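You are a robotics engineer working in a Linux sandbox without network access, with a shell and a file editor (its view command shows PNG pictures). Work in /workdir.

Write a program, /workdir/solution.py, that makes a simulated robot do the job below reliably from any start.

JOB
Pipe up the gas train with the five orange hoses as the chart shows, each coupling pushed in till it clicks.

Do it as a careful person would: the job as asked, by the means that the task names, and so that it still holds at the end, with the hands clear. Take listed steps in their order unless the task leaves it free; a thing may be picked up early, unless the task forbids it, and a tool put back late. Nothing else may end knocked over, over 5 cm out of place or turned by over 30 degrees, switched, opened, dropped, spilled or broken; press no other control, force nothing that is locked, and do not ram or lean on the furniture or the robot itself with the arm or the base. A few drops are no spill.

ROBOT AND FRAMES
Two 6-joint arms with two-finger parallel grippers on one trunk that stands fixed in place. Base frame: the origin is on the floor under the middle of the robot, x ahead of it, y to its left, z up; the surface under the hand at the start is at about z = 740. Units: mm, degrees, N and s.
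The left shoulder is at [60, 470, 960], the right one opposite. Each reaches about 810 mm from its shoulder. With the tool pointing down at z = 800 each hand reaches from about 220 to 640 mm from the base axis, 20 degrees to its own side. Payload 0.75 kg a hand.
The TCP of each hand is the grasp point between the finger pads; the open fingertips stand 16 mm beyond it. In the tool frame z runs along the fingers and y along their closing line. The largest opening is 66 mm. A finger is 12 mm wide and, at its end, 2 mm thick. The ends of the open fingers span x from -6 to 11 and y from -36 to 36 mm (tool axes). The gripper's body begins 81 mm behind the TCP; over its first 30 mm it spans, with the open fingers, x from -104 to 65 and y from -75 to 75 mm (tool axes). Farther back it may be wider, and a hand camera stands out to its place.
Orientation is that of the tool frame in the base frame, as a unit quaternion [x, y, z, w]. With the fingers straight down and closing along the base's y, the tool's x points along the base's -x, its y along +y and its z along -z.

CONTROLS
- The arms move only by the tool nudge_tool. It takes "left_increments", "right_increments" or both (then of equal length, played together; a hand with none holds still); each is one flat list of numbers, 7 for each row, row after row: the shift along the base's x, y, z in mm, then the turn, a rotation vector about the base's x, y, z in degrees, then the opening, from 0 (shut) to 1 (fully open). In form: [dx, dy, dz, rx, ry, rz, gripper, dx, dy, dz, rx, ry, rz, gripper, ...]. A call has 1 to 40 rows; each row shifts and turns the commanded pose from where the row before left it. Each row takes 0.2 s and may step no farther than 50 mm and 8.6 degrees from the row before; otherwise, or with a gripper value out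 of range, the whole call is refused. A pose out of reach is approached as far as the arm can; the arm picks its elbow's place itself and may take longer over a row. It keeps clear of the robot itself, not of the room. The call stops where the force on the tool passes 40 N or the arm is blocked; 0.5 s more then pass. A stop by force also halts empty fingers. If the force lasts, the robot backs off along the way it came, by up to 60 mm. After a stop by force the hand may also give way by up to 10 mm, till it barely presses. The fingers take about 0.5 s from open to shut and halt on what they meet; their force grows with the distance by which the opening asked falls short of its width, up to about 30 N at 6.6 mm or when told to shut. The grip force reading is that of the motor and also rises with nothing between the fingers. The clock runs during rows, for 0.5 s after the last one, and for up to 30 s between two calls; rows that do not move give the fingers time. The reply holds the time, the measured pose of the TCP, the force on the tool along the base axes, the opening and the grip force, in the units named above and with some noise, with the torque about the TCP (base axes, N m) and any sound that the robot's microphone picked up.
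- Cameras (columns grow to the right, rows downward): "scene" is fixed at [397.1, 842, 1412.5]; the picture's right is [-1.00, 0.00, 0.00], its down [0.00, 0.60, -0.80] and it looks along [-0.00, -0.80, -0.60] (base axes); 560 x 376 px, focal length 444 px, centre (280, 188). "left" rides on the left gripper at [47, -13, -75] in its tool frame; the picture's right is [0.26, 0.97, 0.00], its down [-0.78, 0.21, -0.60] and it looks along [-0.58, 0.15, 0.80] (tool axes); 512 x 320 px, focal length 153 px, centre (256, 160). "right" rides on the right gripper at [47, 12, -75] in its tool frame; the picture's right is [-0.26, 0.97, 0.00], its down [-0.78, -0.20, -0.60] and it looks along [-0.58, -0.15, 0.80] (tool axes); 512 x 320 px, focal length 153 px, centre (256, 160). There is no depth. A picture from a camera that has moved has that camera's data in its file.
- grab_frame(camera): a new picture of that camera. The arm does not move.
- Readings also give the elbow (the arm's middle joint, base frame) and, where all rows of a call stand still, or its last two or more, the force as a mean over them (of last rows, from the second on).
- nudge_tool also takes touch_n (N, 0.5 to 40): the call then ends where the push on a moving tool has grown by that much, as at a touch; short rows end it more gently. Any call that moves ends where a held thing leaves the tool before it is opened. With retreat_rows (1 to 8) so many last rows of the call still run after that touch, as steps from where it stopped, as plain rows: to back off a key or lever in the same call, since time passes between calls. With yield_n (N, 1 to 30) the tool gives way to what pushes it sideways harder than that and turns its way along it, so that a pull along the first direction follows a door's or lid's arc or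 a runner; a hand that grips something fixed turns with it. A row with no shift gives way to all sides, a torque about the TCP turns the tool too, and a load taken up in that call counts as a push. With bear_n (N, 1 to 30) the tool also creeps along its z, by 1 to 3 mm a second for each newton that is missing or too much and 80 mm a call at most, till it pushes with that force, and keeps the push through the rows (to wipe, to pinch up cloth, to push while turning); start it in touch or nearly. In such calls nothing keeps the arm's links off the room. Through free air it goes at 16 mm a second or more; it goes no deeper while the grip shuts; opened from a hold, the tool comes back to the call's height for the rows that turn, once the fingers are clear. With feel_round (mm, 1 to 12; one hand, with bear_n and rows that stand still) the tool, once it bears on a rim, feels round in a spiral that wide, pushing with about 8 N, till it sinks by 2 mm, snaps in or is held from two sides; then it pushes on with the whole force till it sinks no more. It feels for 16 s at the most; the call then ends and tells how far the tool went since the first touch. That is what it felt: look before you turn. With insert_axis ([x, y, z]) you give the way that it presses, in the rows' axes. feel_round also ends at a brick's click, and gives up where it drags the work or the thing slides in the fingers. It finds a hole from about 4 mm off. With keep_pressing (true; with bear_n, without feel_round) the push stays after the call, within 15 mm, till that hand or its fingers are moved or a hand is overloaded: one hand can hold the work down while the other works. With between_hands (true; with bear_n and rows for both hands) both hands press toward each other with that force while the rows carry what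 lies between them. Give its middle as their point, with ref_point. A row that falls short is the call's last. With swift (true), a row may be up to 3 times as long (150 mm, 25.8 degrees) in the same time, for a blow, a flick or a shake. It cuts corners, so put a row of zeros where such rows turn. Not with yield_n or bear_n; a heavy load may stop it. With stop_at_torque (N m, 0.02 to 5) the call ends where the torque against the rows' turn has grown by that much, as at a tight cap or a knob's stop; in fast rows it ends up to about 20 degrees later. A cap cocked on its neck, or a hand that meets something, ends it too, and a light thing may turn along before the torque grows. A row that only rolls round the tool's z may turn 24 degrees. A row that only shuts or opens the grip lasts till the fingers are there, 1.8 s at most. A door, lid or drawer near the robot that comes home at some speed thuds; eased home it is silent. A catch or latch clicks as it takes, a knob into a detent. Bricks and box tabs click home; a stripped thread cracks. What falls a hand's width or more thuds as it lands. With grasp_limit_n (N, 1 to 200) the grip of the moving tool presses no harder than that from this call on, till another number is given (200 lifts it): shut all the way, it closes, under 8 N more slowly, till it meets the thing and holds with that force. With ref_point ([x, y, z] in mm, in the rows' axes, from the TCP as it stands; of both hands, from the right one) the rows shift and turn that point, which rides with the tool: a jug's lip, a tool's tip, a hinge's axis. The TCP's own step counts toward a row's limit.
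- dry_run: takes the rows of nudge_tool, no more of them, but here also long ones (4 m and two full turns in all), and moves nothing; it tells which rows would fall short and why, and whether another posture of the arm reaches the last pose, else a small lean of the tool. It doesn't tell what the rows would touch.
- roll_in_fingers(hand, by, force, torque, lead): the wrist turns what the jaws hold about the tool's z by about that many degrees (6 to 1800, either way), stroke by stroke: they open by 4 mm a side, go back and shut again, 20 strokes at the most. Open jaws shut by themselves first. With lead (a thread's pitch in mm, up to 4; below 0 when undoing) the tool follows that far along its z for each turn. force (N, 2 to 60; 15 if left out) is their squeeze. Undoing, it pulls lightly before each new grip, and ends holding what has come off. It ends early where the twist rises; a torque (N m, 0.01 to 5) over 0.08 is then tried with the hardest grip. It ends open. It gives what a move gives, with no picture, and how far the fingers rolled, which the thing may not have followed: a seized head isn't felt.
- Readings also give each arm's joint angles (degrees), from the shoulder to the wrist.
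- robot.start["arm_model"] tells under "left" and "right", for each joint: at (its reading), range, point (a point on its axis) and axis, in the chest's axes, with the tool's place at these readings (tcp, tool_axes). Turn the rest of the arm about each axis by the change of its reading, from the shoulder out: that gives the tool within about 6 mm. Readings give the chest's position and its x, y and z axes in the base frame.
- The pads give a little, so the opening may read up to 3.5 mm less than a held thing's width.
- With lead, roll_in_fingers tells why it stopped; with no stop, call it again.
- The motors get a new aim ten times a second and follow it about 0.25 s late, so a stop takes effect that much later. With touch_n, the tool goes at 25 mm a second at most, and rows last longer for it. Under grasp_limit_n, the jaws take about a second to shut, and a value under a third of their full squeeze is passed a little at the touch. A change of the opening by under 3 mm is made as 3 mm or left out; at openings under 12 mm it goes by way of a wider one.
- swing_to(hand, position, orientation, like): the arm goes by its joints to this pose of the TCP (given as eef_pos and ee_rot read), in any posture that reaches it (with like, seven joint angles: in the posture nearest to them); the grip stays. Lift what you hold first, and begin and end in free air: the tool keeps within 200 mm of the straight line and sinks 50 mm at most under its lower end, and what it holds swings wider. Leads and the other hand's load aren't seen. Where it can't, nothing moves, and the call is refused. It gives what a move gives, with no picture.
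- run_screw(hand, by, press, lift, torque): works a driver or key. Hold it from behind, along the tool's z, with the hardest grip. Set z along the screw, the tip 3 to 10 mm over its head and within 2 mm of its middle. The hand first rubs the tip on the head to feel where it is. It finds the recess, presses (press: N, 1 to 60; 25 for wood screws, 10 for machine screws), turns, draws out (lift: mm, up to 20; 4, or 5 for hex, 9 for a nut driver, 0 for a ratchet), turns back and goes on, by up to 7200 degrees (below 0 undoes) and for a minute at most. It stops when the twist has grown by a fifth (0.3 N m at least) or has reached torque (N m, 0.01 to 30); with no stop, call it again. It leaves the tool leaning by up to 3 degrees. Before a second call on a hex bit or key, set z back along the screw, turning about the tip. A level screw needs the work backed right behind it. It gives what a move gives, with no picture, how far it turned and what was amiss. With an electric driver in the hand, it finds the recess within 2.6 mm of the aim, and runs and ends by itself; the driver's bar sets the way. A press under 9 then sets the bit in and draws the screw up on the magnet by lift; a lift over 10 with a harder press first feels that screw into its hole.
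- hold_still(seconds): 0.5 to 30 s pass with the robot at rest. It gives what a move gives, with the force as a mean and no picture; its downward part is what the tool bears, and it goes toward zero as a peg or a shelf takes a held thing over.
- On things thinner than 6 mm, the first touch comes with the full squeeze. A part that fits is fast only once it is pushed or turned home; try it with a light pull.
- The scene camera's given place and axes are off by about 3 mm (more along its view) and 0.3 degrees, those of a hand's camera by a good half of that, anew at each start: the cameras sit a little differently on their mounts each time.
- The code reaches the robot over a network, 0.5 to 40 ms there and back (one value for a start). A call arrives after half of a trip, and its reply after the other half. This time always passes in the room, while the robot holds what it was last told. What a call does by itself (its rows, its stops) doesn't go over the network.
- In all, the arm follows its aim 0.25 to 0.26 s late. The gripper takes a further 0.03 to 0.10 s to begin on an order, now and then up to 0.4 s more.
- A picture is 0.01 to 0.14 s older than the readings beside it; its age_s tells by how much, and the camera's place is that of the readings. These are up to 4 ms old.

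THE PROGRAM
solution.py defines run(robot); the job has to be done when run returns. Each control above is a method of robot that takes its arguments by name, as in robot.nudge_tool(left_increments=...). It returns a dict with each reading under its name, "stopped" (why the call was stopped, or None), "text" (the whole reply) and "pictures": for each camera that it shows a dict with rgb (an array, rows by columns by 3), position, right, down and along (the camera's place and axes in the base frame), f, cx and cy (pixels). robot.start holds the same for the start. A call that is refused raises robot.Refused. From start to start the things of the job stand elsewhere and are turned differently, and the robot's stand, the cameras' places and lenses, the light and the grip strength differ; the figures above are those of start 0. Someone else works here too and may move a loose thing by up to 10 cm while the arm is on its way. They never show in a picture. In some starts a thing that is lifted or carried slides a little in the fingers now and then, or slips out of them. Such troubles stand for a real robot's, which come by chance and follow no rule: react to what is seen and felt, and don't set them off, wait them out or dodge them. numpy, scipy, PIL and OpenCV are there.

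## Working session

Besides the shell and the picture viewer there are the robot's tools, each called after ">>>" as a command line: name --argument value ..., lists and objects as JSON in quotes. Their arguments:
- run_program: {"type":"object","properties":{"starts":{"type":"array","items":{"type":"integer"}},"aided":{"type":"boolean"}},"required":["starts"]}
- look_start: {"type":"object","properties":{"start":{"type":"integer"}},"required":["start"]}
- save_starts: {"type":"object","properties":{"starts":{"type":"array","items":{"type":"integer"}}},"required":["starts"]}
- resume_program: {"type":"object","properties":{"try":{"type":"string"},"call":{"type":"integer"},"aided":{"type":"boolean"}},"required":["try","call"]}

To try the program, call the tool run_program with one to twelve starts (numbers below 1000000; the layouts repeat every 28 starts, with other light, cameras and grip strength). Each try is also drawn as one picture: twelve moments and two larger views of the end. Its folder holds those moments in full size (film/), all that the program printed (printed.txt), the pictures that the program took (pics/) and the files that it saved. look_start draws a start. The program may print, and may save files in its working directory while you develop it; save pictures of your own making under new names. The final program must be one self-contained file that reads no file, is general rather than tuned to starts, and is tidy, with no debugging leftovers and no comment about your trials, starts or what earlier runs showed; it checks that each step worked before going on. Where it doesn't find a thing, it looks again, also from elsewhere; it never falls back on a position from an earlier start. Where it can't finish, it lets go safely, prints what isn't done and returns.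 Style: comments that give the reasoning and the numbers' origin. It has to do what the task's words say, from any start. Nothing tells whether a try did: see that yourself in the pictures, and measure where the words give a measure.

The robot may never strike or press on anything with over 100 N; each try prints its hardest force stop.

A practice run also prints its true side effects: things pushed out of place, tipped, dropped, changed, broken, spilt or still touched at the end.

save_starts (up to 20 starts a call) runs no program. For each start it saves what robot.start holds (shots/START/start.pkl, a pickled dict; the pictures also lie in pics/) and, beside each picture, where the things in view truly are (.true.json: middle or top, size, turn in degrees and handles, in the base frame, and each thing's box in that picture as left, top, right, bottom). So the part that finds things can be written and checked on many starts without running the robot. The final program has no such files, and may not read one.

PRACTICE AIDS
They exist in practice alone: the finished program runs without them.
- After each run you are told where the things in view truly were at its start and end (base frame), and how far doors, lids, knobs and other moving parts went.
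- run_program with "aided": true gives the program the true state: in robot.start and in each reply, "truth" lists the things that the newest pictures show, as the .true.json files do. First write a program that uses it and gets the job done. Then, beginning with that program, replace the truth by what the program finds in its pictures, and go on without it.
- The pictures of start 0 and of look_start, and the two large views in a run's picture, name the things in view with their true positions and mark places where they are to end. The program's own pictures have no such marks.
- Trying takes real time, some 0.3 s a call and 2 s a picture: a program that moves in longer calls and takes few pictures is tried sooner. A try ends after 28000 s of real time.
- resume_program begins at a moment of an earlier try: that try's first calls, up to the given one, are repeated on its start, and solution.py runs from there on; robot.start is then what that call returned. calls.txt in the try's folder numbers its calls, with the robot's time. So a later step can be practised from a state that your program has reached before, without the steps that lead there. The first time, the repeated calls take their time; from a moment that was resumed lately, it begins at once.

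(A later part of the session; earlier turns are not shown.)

```bash
cd /workdir && cat dev/e8.py dev/tap.py tmp/lib.py tmp/pl.py tmp/tr.py tmp/hf.py tmp/det.py; ls runs; cat runs/014_start0/out.txt | head -150
```

```text
def run(robot):
    job = Job(robot); room = job.room
    views = job.calibrate(); side = 'right'
    for pair in (PAIRS[4], PAIRS[0], PAIRS[2]):
        found = find_couplings(views, job.on_bench)
        print('found', [(c.centre.round(), round(c.score, 2)) for c in found])
        best = (99,)
        for c in found:
            if c.score < .45 or not c.lying: continue
            for s in job.arms:
                for cost, q, held in sorted(grasps(room, s, c), key=lambda o: o[0])[:4]:
                    port = pair[np.argmax([job.outward[s] * PORTS[p][1] for p in pair])]
                    trail = -job.outward[s] * 135 * DEG
                    for cost2, q2, az in seats(room, s, held, port):
                        total = cost + cost2 + job.turning_cost(s, q, q2, az, trail) + abs(wrapped(azimuth_of(-c.axis) - trail))
                        if total < best[0]: best = (total, s, c, q, held, port, trail)
        if len(best) == 1: continue
        total, side, c, q, held, port, trail = best
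        print('FIRST', side, c.centre, c.axis, port, total)
        arm = job.use(side)
        held = job.pick(arm, c, q, held)
        held = job.carry(arm, held, port, trail)
        job.insert(arm, held, port); job.let_go(arm)
        # second end
        top = room.port(port); s = job.outward[side]; note('hang', port=port, top=top)
        views = [job.look(arm)]
        mid = top + heading(trail) * 110
        for place, az, pitch in (([top[0] - 230, mid[1] + s * 150, 960], -s * 40, 40), ([top[0] - 240, mid[1], 1060], 0, 25), ([top[0] - 230, mid[1] - s * 100, 1000], s * 25, 35)):
            if job.station(arm, place, az, pitch): views.append(job.look(arm))
        views.append(job.scene()); note('hang end')
        T = [t for t in robot.truth if t['name'] == 'hose coupling' and t['tilt'] < 70 and t['centre'][2] < 868]
        print('HANG', top, [(t['centre'], t['tilt'], t['yaw']) for t in T])
        found = find_couplings(views, job.on_bench)
        print('found', [(c.centre.round(), c.axis, round(c.score, 2)) for c in found if not c.lying])
        t = min(T, key=lambda t: norm(t['centre'] - top))
        out = unit((t['centre'] - top) * [1, 1, 0])
        c = Coupling(np.array(t['centre']), out * np.sin(t['tilt'] * DEG) - UP * np.cos(t['tilt'] * DEG))
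        near = [f for f in found if norm(f.centre - c.centre) < 30]
        if near: c = near[0]
        u = np.linspace(0, 1, 20)[:, None]; B = [top + UP * 30, top + UP * 170, c.centre - c.axis * 200, c.centre - c.axis * 20]
        room.hose = (1 - u)**3 * B[0] + 3 * u * (1 - u)**2 * B[1] + 3 * u * u * (1 - u) * B[2] + u**3 * B[3]
        other = [p for p in pair if p != port][0]; best = (99,)
        for s in job.arms:
            for cost, q, held in grasps(room, s, c):
                for cost2, q2, az in seats(room, s, held, other):
                    total = cost + cost2 + job.turning_cost(s, q, q2, az, None)
                    if total < best[0]: best = (total, s, q, held)
        total, side, q, held = best
        print('SECOND', side, c.centre, c.axis, other, total, q / DEG)
        arm = job.use(side)
        held = job.pick(arm, c, q, held); room.hose = np.zeros((0, 3))
        held = job.carry(arm, held, other, None, port)
        job.insert(arm, held, other); job.let_go(arm)
        views = job.survey(side)


import pickle as _pk, time as _tm, traceback as _tb, builtins as _bi
np.set_printoptions(precision=1, suppress=True, linewidth=190, legacy='1.25')
LOG = []; _out = open('out.txt', 'w'); _tap = []
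def print(*a): _bi.print('[%d]' % (_tap[0].n if _tap else 0), *a, file=_out, flush=True)
def note(tag, **kw): LOG.append(dict(note=tag, **kw))
class Tap:
    def __init__(s, robot):
        s._r = robot; s.start = robot.start; s.Refused = robot.Refused; s.n = 0; s.truth = robot.start.get('truth'); _tap.append(s); s.time = 0
    def __getattr__(s, name):
        f = getattr(s._r, name)
        def call(**kw):
            t = _tm.time(); r = f(**kw); s.n += 1
            keep = {k: v for k, v in r.items() if k != 'pictures'}
            if r.get('pictures'):
                keep['pictures'] = {c: {**{k: v for k, v in p.items() if k != 'rgb'}, 'png': cv2.imencode('.png', p['rgb'])[1]} for c, p in r['pictures'].items()}
                s.truth = r.get('truth')
            s.time = r.get('time', s.time)
            LOG.append(dict(call=name, kw=kw, r=keep, n=s.n, real=_tm.time() - t)); s.last = r
            return r
        return call
def _truth(self, tag, c):
    T = [t for t in (_tap[0].truth or []) if t['name'] == 'hose coupling']
    if T:
        t = min(T, key=lambda t: norm(t['centre'] - c.centre))
        print('      true', tag, t['centre'], 'seen-true', c.centre - t['centre'], 'tilt true', t['tilt'], 'seen %.0f' % (np.arccos(abs(c.axis[2])) / DEG))
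Job.truth = _truth
_run = run
def run(robot):
    t = _tm.time(); tap = Tap(robot)
    try: _run(tap)
    except Exception: print(_tb.format_exc()); _bi.print(_tb.format_exc()[-300:])
    finally:
        _pk.dump(LOG, open('log.pkl', 'wb')); _bi.print('real %.0f s, in calls %.0f s, %d calls, sim %.0f' % (_tm.time() - t, sum(l.get('real', 0) for l in LOG), tap.n, tap.time))
import pickle, glob, sys, os, time, json
from PIL import Image
for _f in sorted(glob.glob('/workdir/src/*.py')): exec(compile(open(_f).read(), _f, 'exec'))
np.set_printoptions(precision=2, suppress=True, linewidth=190)
def loadlog(run):
    L = pickle.load(open(glob.glob(f'/workdir/runs/{run}/**/log.pkl', recursive=True)[0], 'rb'))
    return L
def pic(entry):
    c, p = next(iter(entry['r']['pictures'].items())); p = dict(p); p['rgb'] = cv2.imdecode(p['png'], 1); return c, p
def montage(ims, cols, out):
    h = max(i.shape[0] for i in ims); w = max(i.shape[1] for i in ims); rows = (len(ims) + cols - 1) // cols
    M = np.zeros((rows * h, cols * w, 3), np.uint8)
    for k, i in enumerate(ims): M[k // cols * h:k // cols * h + i.shape[0], k % cols * w:k % cols * w + i.shape[1]] = i
    Image.fromarray(M).save(out)
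def dots(view, P, s=2, col=(0, 255, 0), im=None, r=1):
    if im is None: im = cv2.resize(view.image.astype(np.uint8), None, fx=s, fy=s, interpolation=cv2.INTER_CUBIC)
    for p in view.project(np.atleast_2d(P)) * s:
        if abs(p).max() < 5000: cv2.circle(im, (int(p[0]), int(p[1])), r, col, -1)
    return im
def calibrated(run):
    L=loadlog(run);rk=[l for l in L if l.get('note')=='rack'][0];last=None
    st=pickle.load(open('/workdir/shots/%s/start.pkl'%(int(run.split('start')[1])%28),'rb'))
    C=Calibration(st);C.begin(rk['o'],rk['R']);V=[]
    for l in L:
        if l.get('call')=='grab_frame':
            c,p=pic(l);v=View(p);q=np.array(last[c+'_joint angles'])[[0,1,3,4,5,6]]*DEG*JOINT_SIGN[c]
            C.adopt(v,c,q,last[c+'_grip_width']);C.update(v);V.append(v)
        elif 'call' in l: last=l['r']
    for v in V: C.place(v)
    return C,V
def true_couplings(s):
    T={}
    for f in glob.glob(f'/workdir/shots/{s}/pics/*.true.json'):
        for t in json.load(open(f))['things']:
            if t['name']=='hose coupling': T[tuple(t['centre'])]=t
    return list(T.values())
def views_of(run):
    """list of views, with .n call number, .truth, .notes (following notes)"""
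    V=[];L=loadlog(run)
    for l in L:
        if l.get('call')=='grab_frame':
            c,p=pic(l);v=View(p);v.n=l['n'];v.cam=c;v.truth=l['r'].get('truth');v.notes=[];v.rack=None;V.append(v)
        elif l.get('note')=='view':
            v.eye,v.axes,v.pinned,v.clear,v.rack=l['eye'],l['axes'],l['pinned'],l['clear'].astype(np.float32),l['rack']
        elif 'note' in l and V: v.notes.append(l)
    return V
def show(run,ns,cols=3,s=1):
    L={l['n']:l for l in loadlog(run) if l.get('call')=='grab_frame'}
    ns=[n for n in L if ns[0]<=n<=ns[1]] if isinstance(ns,tuple) else list(L)[ns:] if isinstance(ns,int) else ns
    ims=[]
    for n in ns:
        im=cv2.resize(pic(L[n])[1]['rgb'],None,fx=s,fy=s,interpolation=cv2.INTER_CUBIC);cv2.putText(im,str(n),(5,im.shape[0]-8),0,.6,(0,255,0),2);ims.append(im)
    montage(ims,cols,'/workdir/tmp/a.png')
exec(open('/workdir/tmp/lib.py').read())
PAIRS = [("NITROGEN OUT", "TRAP IN"), ("TRAP OUT", "WASHER IN"), ("WASHER OUT", "DRYER IN"),("DRYER OUT", "FLASK IN"), ("FLASK OUT", "BUBBLER IN")]
racks={}
for s in range(28):
    st=pickle.load(open('/workdir/shots/%d/start.pkl'%s,'rb'));C=Calibration(st)
    sv=View(st['pictures']['scene']);o,R,sc=find_rack([sv]+[View(st['pictures'][k]) for k in ('left','right')][:0])
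    x=fit_edges([sv],RackModel(),o,R,o+UP*850,np.diag([20,20,3,1e-4,1e-4,.05])**2,[(10,4),(8,3),(4,1.5),(3,.8),(2,.5)])[0];o=(o+x[:3])*[1,1,0];racks[s]=o
    C.begin(o,np.eye(3));room=Room(C)
    cs=[]
    for t_ in true_couplings(s):
        tl=t_['tilt']*DEG;cs.append(Coupling(np.array(t_['centre']),heading((t_['yaw']+90)*DEG)*np.sin(tl)-UP*np.cos(tl)))
    t=time.time();res=Planner(room).begin(cs,PAIRS)
    print(s,o[:2].round(),'%.0f'%((turn_of(R)[2]+x[5])/DEG),'%.1fs'%(time.time()-t),len(group_into_hoses(cs)),' | '.join('%s %.1f %s'%((m.port or p[0])[0]+(m.port or p[0])[-3:],m.cost,m.grasp and m.grasp.side[0]+'%+d'%np.sign(m.trail)) for m,p in res))
pickle.dump(racks,open('tmp/racks.pkl','wb'))
exec(open('/workdir/tmp/lib.py').read())
ims=[]
for run in sys.argv[1:]:
    V=views_of(run)
    for i,v in enumerate(V):
        for n in v.notes:
            if n['note']=='hang':
                j=next(k for k in range(i+1,len(V)) if any(m['note']=='hang end' for m in V[k].notes));vs=V[i+1:j+1]
                t=time.time();curve,end,q=trace(vs,n['top']+UP*21.8,UP,lambda p:p[...,2]<860)
                T=[t_ for t_ in vs[-1].truth if t_['name']=='hose coupling'];k=min(T,key=lambda t_:norm(t_['centre']-end.centre))
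                print(run,n['port'],len(curve),'q %.2f s %.2f'%(q,end.score),end.centre,end.axis,end.centre-k['centre'],k['tilt'],'%.1fs'%(time.time()-t))
                for w in (vs[1],vs[-2],vs[-1]): ims.append(dots(w,curve,1,r=1)[:320,:512])
montage(ims,3,'tmp/a.png')
exec(open('/workdir/tmp/lib.py').read())
def crop(v,c,s=5,h=42):
    u=v.project(c.centre).astype(int);x0,y0=max(0,u[0]-h*2//3),max(0,u[1]-h-4)
    im=cv2.resize(np.clip(v.image[y0:y0+2*h,x0:x0+h*4//3]*1.3,0,255).astype(np.uint8),None,fx=s,fy=s,interpolation=cv2.INTER_CUBIC)
    P=c.centre+CouplingModel().outline((v.eye-c.centre)@c.frame,False)[0]@c.frame.T
    for p in (v.project(P[v.sees(P)])-[x0,y0])*s: cv2.circle(im,(int(p[0]),int(p[1])),1,(0,255,0),-1)
    cv2.putText(im,str(v.n),(5,20),0,.6,(0,255,255),2)
    return im
if __name__=='__main__':
  ims=[]
  for run in ('014_start0','014_start22'):
    V=[v for v in views_of(run) if any(n['note']=='held' for n in v.notes)]
    print([v.n for v in V])
    for v in V:
        if v.n in ((31,38,83,124,170,266) if run=='014_start0' else (77,91,133,138,149,200)) or 0:
            n=[n for n in v.notes if n['note']=='held'][0];c=Coupling(n['centre'],UP);c.frame=n['frame'];ims.append(crop(v,c))
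  montage(ims,6,'tmp/a.png')
exec(open('/workdir/tmp/lib.py').read())
ims=[]
for s in (0,8,13,22):
    C,V=calibrated('013_start%d'%s);o,R=C.rack();T=true_couplings(s)
    vs=[V[0],V[1],V[2],V[18]]
    t=time.time();F=find_couplings(vs,lambda p:(p[...,0]>190)&(p[...,0]<o[0]+80)&(abs(p[...,1])<560)&(p[...,2]<1020));print(s,'time',time.time()-t,o)
    for c in F:
        k=min(T,key=lambda t:norm(t['centre']-c.centre));print('  %.2f'%c.score,c.centre.round(),c.axis,(c.centre-k['centre']).round(1),'yaw %.0f'%((np.arctan2(c.axis[1],c.axis[0])/DEG-90-k['yaw']+180)%360-180))
    for v in vs[::2]:
        im=dots(v,np.array([c.centre for c in F]),1.6,r=3)
        for p,w in hose_ends(v): cv2.line(im,tuple((p*1.6).astype(int)),tuple((p*1.6+w*14).astype(int)),(255,0,255),1)
        ims.append(im[:300])
montage(ims,2,'tmp/a.png')
003_start0
004_start0
005_start0
006_start0
007_start0
008_start0
009_start0
010_start0
011_start0
012_start0
012_start13
012_start8
013_start0
013_start13
013_start22
013_start8
014_start0
014_start22
[22] rack [553.7  49.9   1.2] 3.886014 [(0.6682009582761945, 108, 1.210322413161278), (0.6951689772079083, 63, 4.034182255765871), (0.7029513728387665, 98, 2.334642912531484), (0.793622192169761, 128, 1.284892159202311), (0.7423688269634848, 161, 1.3354795091232006), (0.694778100796802, 109, 2.729249912874206), (0.731136969505302, 104, 2.245046205196848), (0.8363501939458122, 89, 4.815246939563696), (0.7292202852280241, 156, 4.273645604633934), (0.7555527524425417, 79, 0.6403477735728881)]
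[22] found [(array([ 421., -290.,  747.]), 0.9), (array([ 340., -166.,  746.]), 0.85), (array([443.,  71., 747.]), 0.82), (array([443., 359., 747.]), 0.82), (array([462., -66., 747.]), 0.81), (array([293., -27., 746.]), 0.78), (array([490., 291., 748.]), 0.77), (array([276., 335., 744.]), 0.69), (array([414., 188., 747.]), 0.67), (array([492.,   1., 749.]), 0.54)]
[22] FIRST right [ 420.7 -289.7  746.5] [-0. -1.  0.] FLASK OUT 3.8782014287319497
[24]    refind 0.76 0.88 [-2.8 -1.1  0.2] [-0. -1. -0.] [-0. -1.  0.]
[24]       true pick [427.0, -282.0, 747.0] seen-true [-9.1 -8.8 -0.3] tilt true 90 seen 89
[26]    refind 0.77 0.83 [ 0.1 -0.  -0.3] [-0. -1. -0.] [-0. -1. -0.]
[26]       true pick [427.0, -282.0, 747.0] seen-true [-9.1 -8.8 -0.6] tilt true 90 seen 88
[28]    refind 0.77 0.83 [-0.3 -0.2 -0.3] [-0. -1. -0.] [-0. -1. -0.]
[28]       true pick [427.0, -282.0, 747.0] seen-true [-9.4 -9.  -0.9] tilt true 90 seen 88
[29]    closed 14.5
[31]       true held [425.0, -283.0, 816.0] seen-true [-8.6 -9.   0.9] tilt true 90 seen 87
[31]    held 0.71 [ 2.5  0.4 14.3] slant 58.4 side 0.8
[31]    seat az 40 [ 15.2  17.7 116.7 -64.4 -22.9  48.2] from [ 38.3  32.8  93.  -22.4  74.1 -41.2]
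[35]       true held [559.0, -249.0, 899.0] seen-true [ -8.5 -11.2   1.6] tilt true 4 seen 2
[35]    held 0.63 [ 2.6 -0.2 13.7] slant 60.2 side 0.7
[35]    sight True [  0.7 161.    5.8] miss fwd/side/up [ 1.4 -1.6  9.2] tilt [-1.8  0. ] fk-seen [-1.  -0.5 -0.7]
[38]       true held [557.0, -249.0, 892.0] seen-true [ -9.4 -11.8   1.4] tilt true 2 seen 1
[38]    held 0.65 [ 2.9 -0.3 13.4] slant 61.3 side 0.7
[38]    sight True [  0.7 161.    1.8] miss fwd/side/up [-0.7 -0.1  2. ] tilt [-1.2  0.3] fk-seen [-0.7 -0.5 -0.5]
[39]    landed [-0.8  0.2 -2.2] [-2.9 -1.4  5.6]
[40]    along 0 pressed [-1.   0.3 -4.2] [1.8 1.1 6.5]
[41]    push 4 [-1.1  0.3 -4.7] [1.8 1.5 7.9] 
[42]    push 4 [-1.6  0.4 -5.1] [2.1 1.7 8.6] 
[43]    push 6 [-1.6  0.4 -7.6] [4.9 2.9 8.9] 
[44]    push 6 [-1.9  0.3 -8.6] [ 3.   1.9 11.4] 
[45]    push 8 [-2.   0.3 -9. ] [ 2.9  1.9 13.3] 
[46]    push 10 [-2.1  0.2 -9.6] [ 2.6  2.1 16.6] 
[47]    push 12 [ -2.6   0.4 -10.6] [ 2.5  2.4 18.7] 
[48]    push 14 [ -3.3   0.2 -14.3] [ 7.4  3.2 18.7] heard: snap
[50]       true held [554.0, -249.0, 877.0] seen-true [ -9.4 -12.7   0.2] tilt true 2 seen 3
[50]    held 0.57 [ 4.1 -0.1 13.6] slant 61.6 side 0.7
[50]    sight True [  0.8 160.    1.1] miss fwd/side/up [ -4.2   0.7 -14.2] tilt [-2.5 -0.9] fk-seen [-0.4 -0.4 -0.6]
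[61] HANG [ 547.7 -260.4  867.3] [([452.0, -75.0, 763.0], 20, 106.0)]
[61] found [(array([448., -84., 764.]), array([-0.2,  0.3, -0.9]), 0.68), (array([287., 376., 808.]), array([-0.1,  0.9, -0.4]), 0.34), (array([647., 488., 790.]), array([-0.4, -0.5, -0.8]), 0.23)]
[61] SECOND right [447.7 -84.5 763.7] [-0.2  0.3 -0.9] BUBBLER IN 2.16676792046042 [ 59.1  49.6  79.8 124.4 -55.3 -51.1]
[63]    refind 0.76 0.72 [-1.7 -0.2 -1. ] [-0.1  0.3 -0.9] [-0.2  0.3 -0.9]
[63]       true pick [452.0, -75.0, 763.0] seen-true [-6.  -9.6 -0.3] tilt true 20 seen 18
[65]    refind 0.68 0.69 [-1.6  0.6  1.6] [-0.1  0.3 -0.9] [-0.1  0.3 -0.9]
[65]       true pick [452.0, -75.0, 763.0] seen-true [-7.6 -9.1  1.3] tilt true 20 seen 19
[67]    refind 0.70 0.71 [ 0.4 -0.1 -0.4] [-0.1  0.3 -1. ] [-0.1  0.3 -0.9]
[67]       true pick [452.0, -75.0, 763.0] seen-true [-7.2 -9.1  0.9] tilt true 20 seen 18
[68]    closed 14.1
[70]       true held [428.0, -75.0, 804.0] seen-true [-7.  -8.8  2.7] tilt true 21 seen 19
[70]    held 0.66 [ 8.2 -0.2  7. ] slant 59.0 side 1.5
[70]    seat az -20 [ 51.2  43.   70.9 114.  -63.3 -78.6] from [ 62.4  43.   84.3 125.2 -59.6 -50.8]
[73]       true held [557.0, -113.0, 900.0] seen-true [ -7.3 -11.6   2.2] tilt true 2 seen 0
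[73]    held 0.67 [ 8.3 -0.1  6.9] slant 59.3 side 1.8
[73]    sight True [ 0.8 62.   4.4] miss fwd/side/up [ 0.8  0.8 10.3] tilt [0.2 0.2] fk-seen [-1.1  0.5 -0.9]
[77]       true held [556.0, -113.0, 892.0] seen-true [ -7.9 -12.2   2.7] tilt true 2 seen 1
[77]    held 0.64 [ 8.7 -0.3  6.6] slant 60.3 side 1.9
[77]    sight True [ 0.8 67.   7.2] miss fwd/side/up [-1.2 -0.1  2.7] tilt [-0.9 -0.1] fk-seen [-1.   0.8 -0.9]
[83]       true held [557.0, -113.0, 892.0] seen-true [ -7.9 -11.7   2.2] tilt true 1 seen 0
[83]    held 0.69 [ 8.8 -0.2  6.6] slant 60.6 side 1.8
[83]    sight True [ 0.8 66.   1.1] miss fwd/side/up [-0.   0.7  2.1] tilt [-0.3 -0.1] fk-seen [-1.   0.5 -0.4]
[84]    landed [-0.6 -0.2 -2.5] [-3.4 -3.2  2.9]
[85]    along 0 pressed [-0.5  0.3 -3. ] [ 0.1 -0.9  6.3]
[86]    push 4 [-0.7  0.3 -4.8] [1.4 0.1 8.3] 
[87]    push 4 [-0.4  0.4 -7.6] [ 0.8 -0.8  7.3] 
[88]    push 6 [-0.5  1.  -8.8] [ 1.5  0.1 12.6] 
[89]    push 6 [-0.5  1.4 -9.1] [ 1.5  1.4 13.6] 
[90]    push 8 [ -0.3   1.4 -10.2] [-0.2 -1.9 16.6] 
[91]    push 10 [ -0.4   1.2 -14.4] [ 3.6  3.3 18.1] heard: snap
[93]       true held [555.0, -112.0, 877.0] seen-true [ -4.7 -13.5   1.7] tilt true 2 seen 2
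[93]    held 0.62 [ 8.6 -0.6  7.9] slant 58.1 side 0.7
[93]    sight True [ 0.7 79.   1.6] miss fwd/side/up [  2.    0.  -13.5] tilt [ 1.2 -1.3] fk-seen [-0.9  0.3 -0.7]
[105] found [(array([411., 186., 749.]), 0.9), (array([ 336., -168.,  746.]), 0.88), (array([459., -68., 748.]), 0.87), (array([276., 332., 747.]), 0.86), (array([443., 357., 747.]), 0.85), (array([438., 351., 759.]), 0.85), (array([291., -29., 747.]), 0.85), (array([486., 286., 753.]), 0.84), (array([277., 311., 791.]), 0.66), (array([489.,  -2., 749.]), 0.64), (array([ 564., -269.,  862.]), 0.45), (array([ 563., -124.,  867.]), 0.41), (array([411., 321., 824.]), 0.35), (array([ 520., -255.,  898.]), 0.33), (array([ 491., -131.,  928.]), 0.24)]
[105] FIRST left [411.2 185.6 749.1] [0.2 1.  0. ] NITROGEN OUT 3.8246723972556134
[107]    refind 0.76 0.86 [-3.   1.9 -0.2] [ 0.2  1.  -0. ] [0.2 1.  0. ]
[107]       true pick [412.0, 197.0, 747.0] seen-true [-3.9 -9.5  1.9] tilt true 90 seen 87
[109]    refind 0.77 0.86 [ 0.1  0.6 -1. ] [ 0.2  1.  -0.1] [ 0.2  1.  -0. ]
[109]       true pick [412.0, 197.0, 747.0] seen-true [-3.7 -8.9  0.9] tilt true 90 seen 86
[114]    refind 0.77 0.86 [ 0.5 -0.2 -0.6] [ 0.2  1.  -0. ] [ 0.2  1.  -0.1]
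[114]       true pick [412.0, 197.0, 747.0] seen-true [-3.3 -9.1  0.3] tilt true 90 seen 88
[115]    closed 14.5
[117]       true held [409.0, 198.0, 816.0] seen-true [-2.6 -9.2  2.1] tilt true 90 seen 87
[117]    held 0.71 [ 5.6 -1.  14.7] slant 61.2 side -0.2
[117]    seat az -50 [  1.5  20.2 113.8 -92.9  43.3 125.2] from [-49.1  39.7  79.1  20.7  78.9  45.3]
[121]       true held [554.0, 347.0, 897.0] seen-true [  0.2 -11.1   2.2] tilt true 4 seen 0
[121]    held 0.70 [ 5.4 -0.8 16.2] slant 61.1 side -0.2
[121]    sight True [  0.5 152.    0.7] miss fwd/side/up [ 0.8 -1.1  6.8] tilt [-0.  -0.3] fk-seen [0.3 0.5 0.4]
[124]       true held [554.0, 348.0, 893.0] seen-true [  0.8 -11.1   2.3] tilt true 3 seen 1
[124]    held 0.73 [ 5.4 -0.7 16.4] slant 60.6 side -0.3
[124]    sight True [  0.5 153.    0.5] miss fwd/side/up [0.5 0.  2.8] tilt [0.5 0.2] fk-seen [-0.   0.4  0.1]
[125]    landed [ 0.6 -0.4 -0.9] [-0.5  0.3  4.8]
[126]    along 0 pressed [ 0.7 -0.1 -0.9] [-0.8  0.3  7.6]
[127]       true held [554.0, 348.0, 889.0] seen-true [  0.4 -11.1   2.5] tilt true 3 seen 1
[127]    held 0.71 [ 5.3 -0.8 16.5] slant 60.6 side -0.0
[127]    sight True [  0.5 154.    1.5] miss fwd/side/up [ 0.3 -0.3 -0.9] tilt [0.7 0.4] fk-seen [0.3 0.2 0.2]
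[129]       true held [556.0, 347.0, 893.0] seen-true [ -0.5 -10.5   2. ] tilt true 4 seen 0
[129]    held 0.67 [ 5.3 -0.8 16.5] slant 60.8 side -0.1
[129]    sight True [  0.5 153.    1.9] miss fwd/side/up [1.1 0.2 2.6] tilt [-0.2  0.2] fk-seen [0.3 0.2 0.1]
[130]    landed [ 1.9 -0.4 -3. ] [ 1.3 -0.2  3. ]
[131]    along 1.3 pressed [ 2.  -0.2 -4.1] [ 2.4 -0.2  5.2]
[132]    push 4 [ 2.2 -0.1 -6.5] [ 3.  -0.7  6.9] 
[133]    push 4 [ 2.2  0.1 -7.4] [0.4 0.6 9.3] 
[134]    push 6 [ 1.9  0.2 -8.3] [ 0.3  0.5 12.3] 
[135]    push 6 [ 1.9  0.2 -8.4] [ 0.5  0.2 13. ] 
[136]    push 8 [ 2.   0.  -8.9] [ 0.2 -1.1 14.8] 
[137]    push 10 [ 2.   0.1 -9. ] [ 1.8 -0.7 17.9] 
[138]    push 12 [ 1.6 -0.  -9.8] [ 0.4 -0.5 20.8] 
[139]    push 14 [ -0.8   0.1 -13.8] [ 0.8 -0.7 22.3] heard: snap
[141]       true held [554.0, 347.0, 877.0] seen-true [  1.1 -10.8   2.2] tilt true 2 seen 4
[141]    held 0.57 [ 3.8 -0.5 16.8] slant 57.0 side 1.0
[141]    sight True [  0.5 152.    0.4] miss fwd/side/up [  1.9   0.8 -13.3] tilt [2.1 3. ] fk-seen [ 0.1  0.3 -0. ]
[152] HANG [554.7 337.3 868.3] [([473.0, 172.0, 763.0], 21, 109.0)]
[152] found [(array([471., 163., 765.]), array([-0.2, -0.2, -0.9]), 0.54), (array([526.,  14., 956.]), array([-0.2,  1. , -0.3]), 0.29)]
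[152] SECOND left [470.6 163.4 764.7] [-0.2 -0.2 -0.9] TRAP IN 0.8609982953806521 [ -49.6   39.3  102.    74.2   37.  -133.2]
[154]    refind 0.60 0.76 [-0.3  0.3 -0.2] [-0.2 -0.2 -0.9] [-0.2 -0.2 -0.9]
[154]       true pick [473.0, 172.0, 763.0] seen-true [-2.7 -8.3  1.6] tilt true 21 seen 19
[156]    refind 0.56 0.33 [ 0.6 -2.6 -0.1] [-0.3 -0.4 -0.9] [-0.2 -0.2 -0.9]
[156]       true pick [473.0, 172.0, 763.0] seen-true [ -2.2 -10.9   1.5] tilt true 21 seen 31
[160]    refind 0.71 0.64 [-2.4 -1.8  0.4] [-0.3 -0.3 -0.9] [-0.3 -0.4 -0.9]
[160]       true pick [471.0, 168.0, 763.0] seen-true [-2.6 -8.7  1.9] tilt true 18 seen 25
[162]    closed 14.5
[164]       true held [433.0, 166.0, 805.0] seen-true [-3.5 -8.2  1.7] tilt true 18 seen 21
[164]    held 0.54 [ 7.2 -0.8  7.2] slant 55.7 side 1.3
[164]    seat az 0 [-46.   32.3  88.7  72.6  37.8 -99.5] from [ -52.4   29.2  108.1   62.3   36.4 -125.5]
[167]       true held [556.0, 140.0, 899.0] seen-true [-2.8 -9.1  2. ] tilt true 4 seen 5
[167]    held 0.70 [ 6.6 -0.6  8.6] slant 50.8 side 1.5
[167]    sight True [ 0.7 81.   2. ] miss fwd/side/up [3.3 1.4 8.6] tilt [5.1 0.5] fk-seen [ 0.5 -0.6 -0.1]
[169]       true held [555.0, 139.0, 893.0] seen-true [-2.2 -9.6  2. ] tilt true 1 seen 0
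[169]    held 0.68 [ 6.6 -0.5  9. ] slant 51.5 side 1.5
[169]    sight True [ 0.7 93.   1.8] miss fwd/side/up [ 0.5 -0.4  2.4] tilt [-0.2 -0.2] fk-seen [ 0.  -0.4 -0.2]
[170]    landed [ 0.6  0.3 -2.1] [ 1.5 -1.3  2.7]
[171]    along 0 pressed [ 0.7  0.7 -3.4] [ 1.9 -0.7  5.8]
[172]    push 4 [ 0.8  0.8 -5.3] [ 1.4 -1.   7.1] 
[173]    push 4 [ 0.7  0.8 -7.5] [ 2.5 -1.1  7.2] 
[174]    push 6 [ 0.8  0.9 -8.6] [ 2.7 -1.8 11.6] 
[175]    push 6 [ 0.8  1.  -8.6] [ 2.2 -1.7 12.7] 
[176]    push 8 [ 0.8  0.9 -9. ] [ 1.1 -0.6 14.9] 
[177]    push 10 [ 1.1  0.9 -9.9] [ 3.2 -2.2 18.5] 
[178]    push 12 [  0.9   1.2 -10.4] [ 1. -0. 21.] 
[179]    push 14 [ -0.1   1.  -12.8] [ 4.  -2.4 22. ] 
[180]    push 16 [ -1.1   0.8 -16.1] [ 3.1 -0.8 24.1] heard: snap
[182]       true held [555.0, 140.0, 877.0] seen-true [-3.5 -9.4  2.8] tilt true 3 seen 3
[182]    held 0.47 [ 4.4 -0.7  6.4] slant 51.2 side 1.2
[182]    sight True [  0.7 102.    1.8] miss fwd/side/up [ -1.8  -0.2 -12.8] tilt [-2.3 -2.4] fk-seen [ 0.1 -0.  -0.3]
[194] found [(array([458., -65., 749.]), 0.9), (array([274., 336., 747.]), 0.85), (array([485., 290., 753.]), 0.85), (array([290., -26., 748.]), 0.82), (array([442., 359., 747.]), 0.82), (array([431., 346., 773.]), 0.67), (array([487.,  -0., 751.]), 0.66), (array([275., 310., 798.]), 0.63), (array([ 559., -263.,  864.]), 0.41), (array([537., 133., 889.]), 0.29), (array([ 516., -250.,  898.]), 0.25), (array([527., 134., 904.]), 0.25)]
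[194] FIRST left [441.7 359.5 746.7] [-0.1  1.   0. ] WASHER OUT 3.863594266080663
[197]    refind 0.77 0.83 [0.  0.5 0.9] [-0.1  1.   0. ] [-0.1  1.   0. ]
[197]       true pick [440.0, 367.0, 747.0] seen-true [ 1.7 -7.   0.6] tilt true 90 seen 90
[199]    refind 0.77 0.82 [-0.3 -0.3  0.9] [-0.1  1.  -0. ] [-0.1  1.   0. ]
[199]       true pick [440.0, 367.0, 747.0] seen-true [ 1.4 -7.3  1.5] tilt true 90 seen 89
[202]    refind 0.77 0.84 [-0.1 -0.1  0.6] [-0.1  1.  -0. ] [-0.1  1.  -0. ]
[202]       true pick [440.0, 367.0, 747.0] seen-true [ 1.3 -7.4  2.1] tilt true 90 seen 88
[203]    closed 14.5
[205]       true held [423.0, 368.0, 817.0] seen-true [ 0.5 -8.3  2.3] tilt true 90 seen 88
[205]    held 0.75 [ 4.8 -0.7 14.2] slant 58.9 side 0.1
[205]    seat az -40 [-23.2  20.9 110.9  57.4 -17.2 -47.4] from [-29.8  29.4  99.1  24.2  71.3  41.7]
[209]       true held [556.0, 211.0, 899.0] seen-true [-3.1 -8.6  3.4] tilt true 2 seen 1
```

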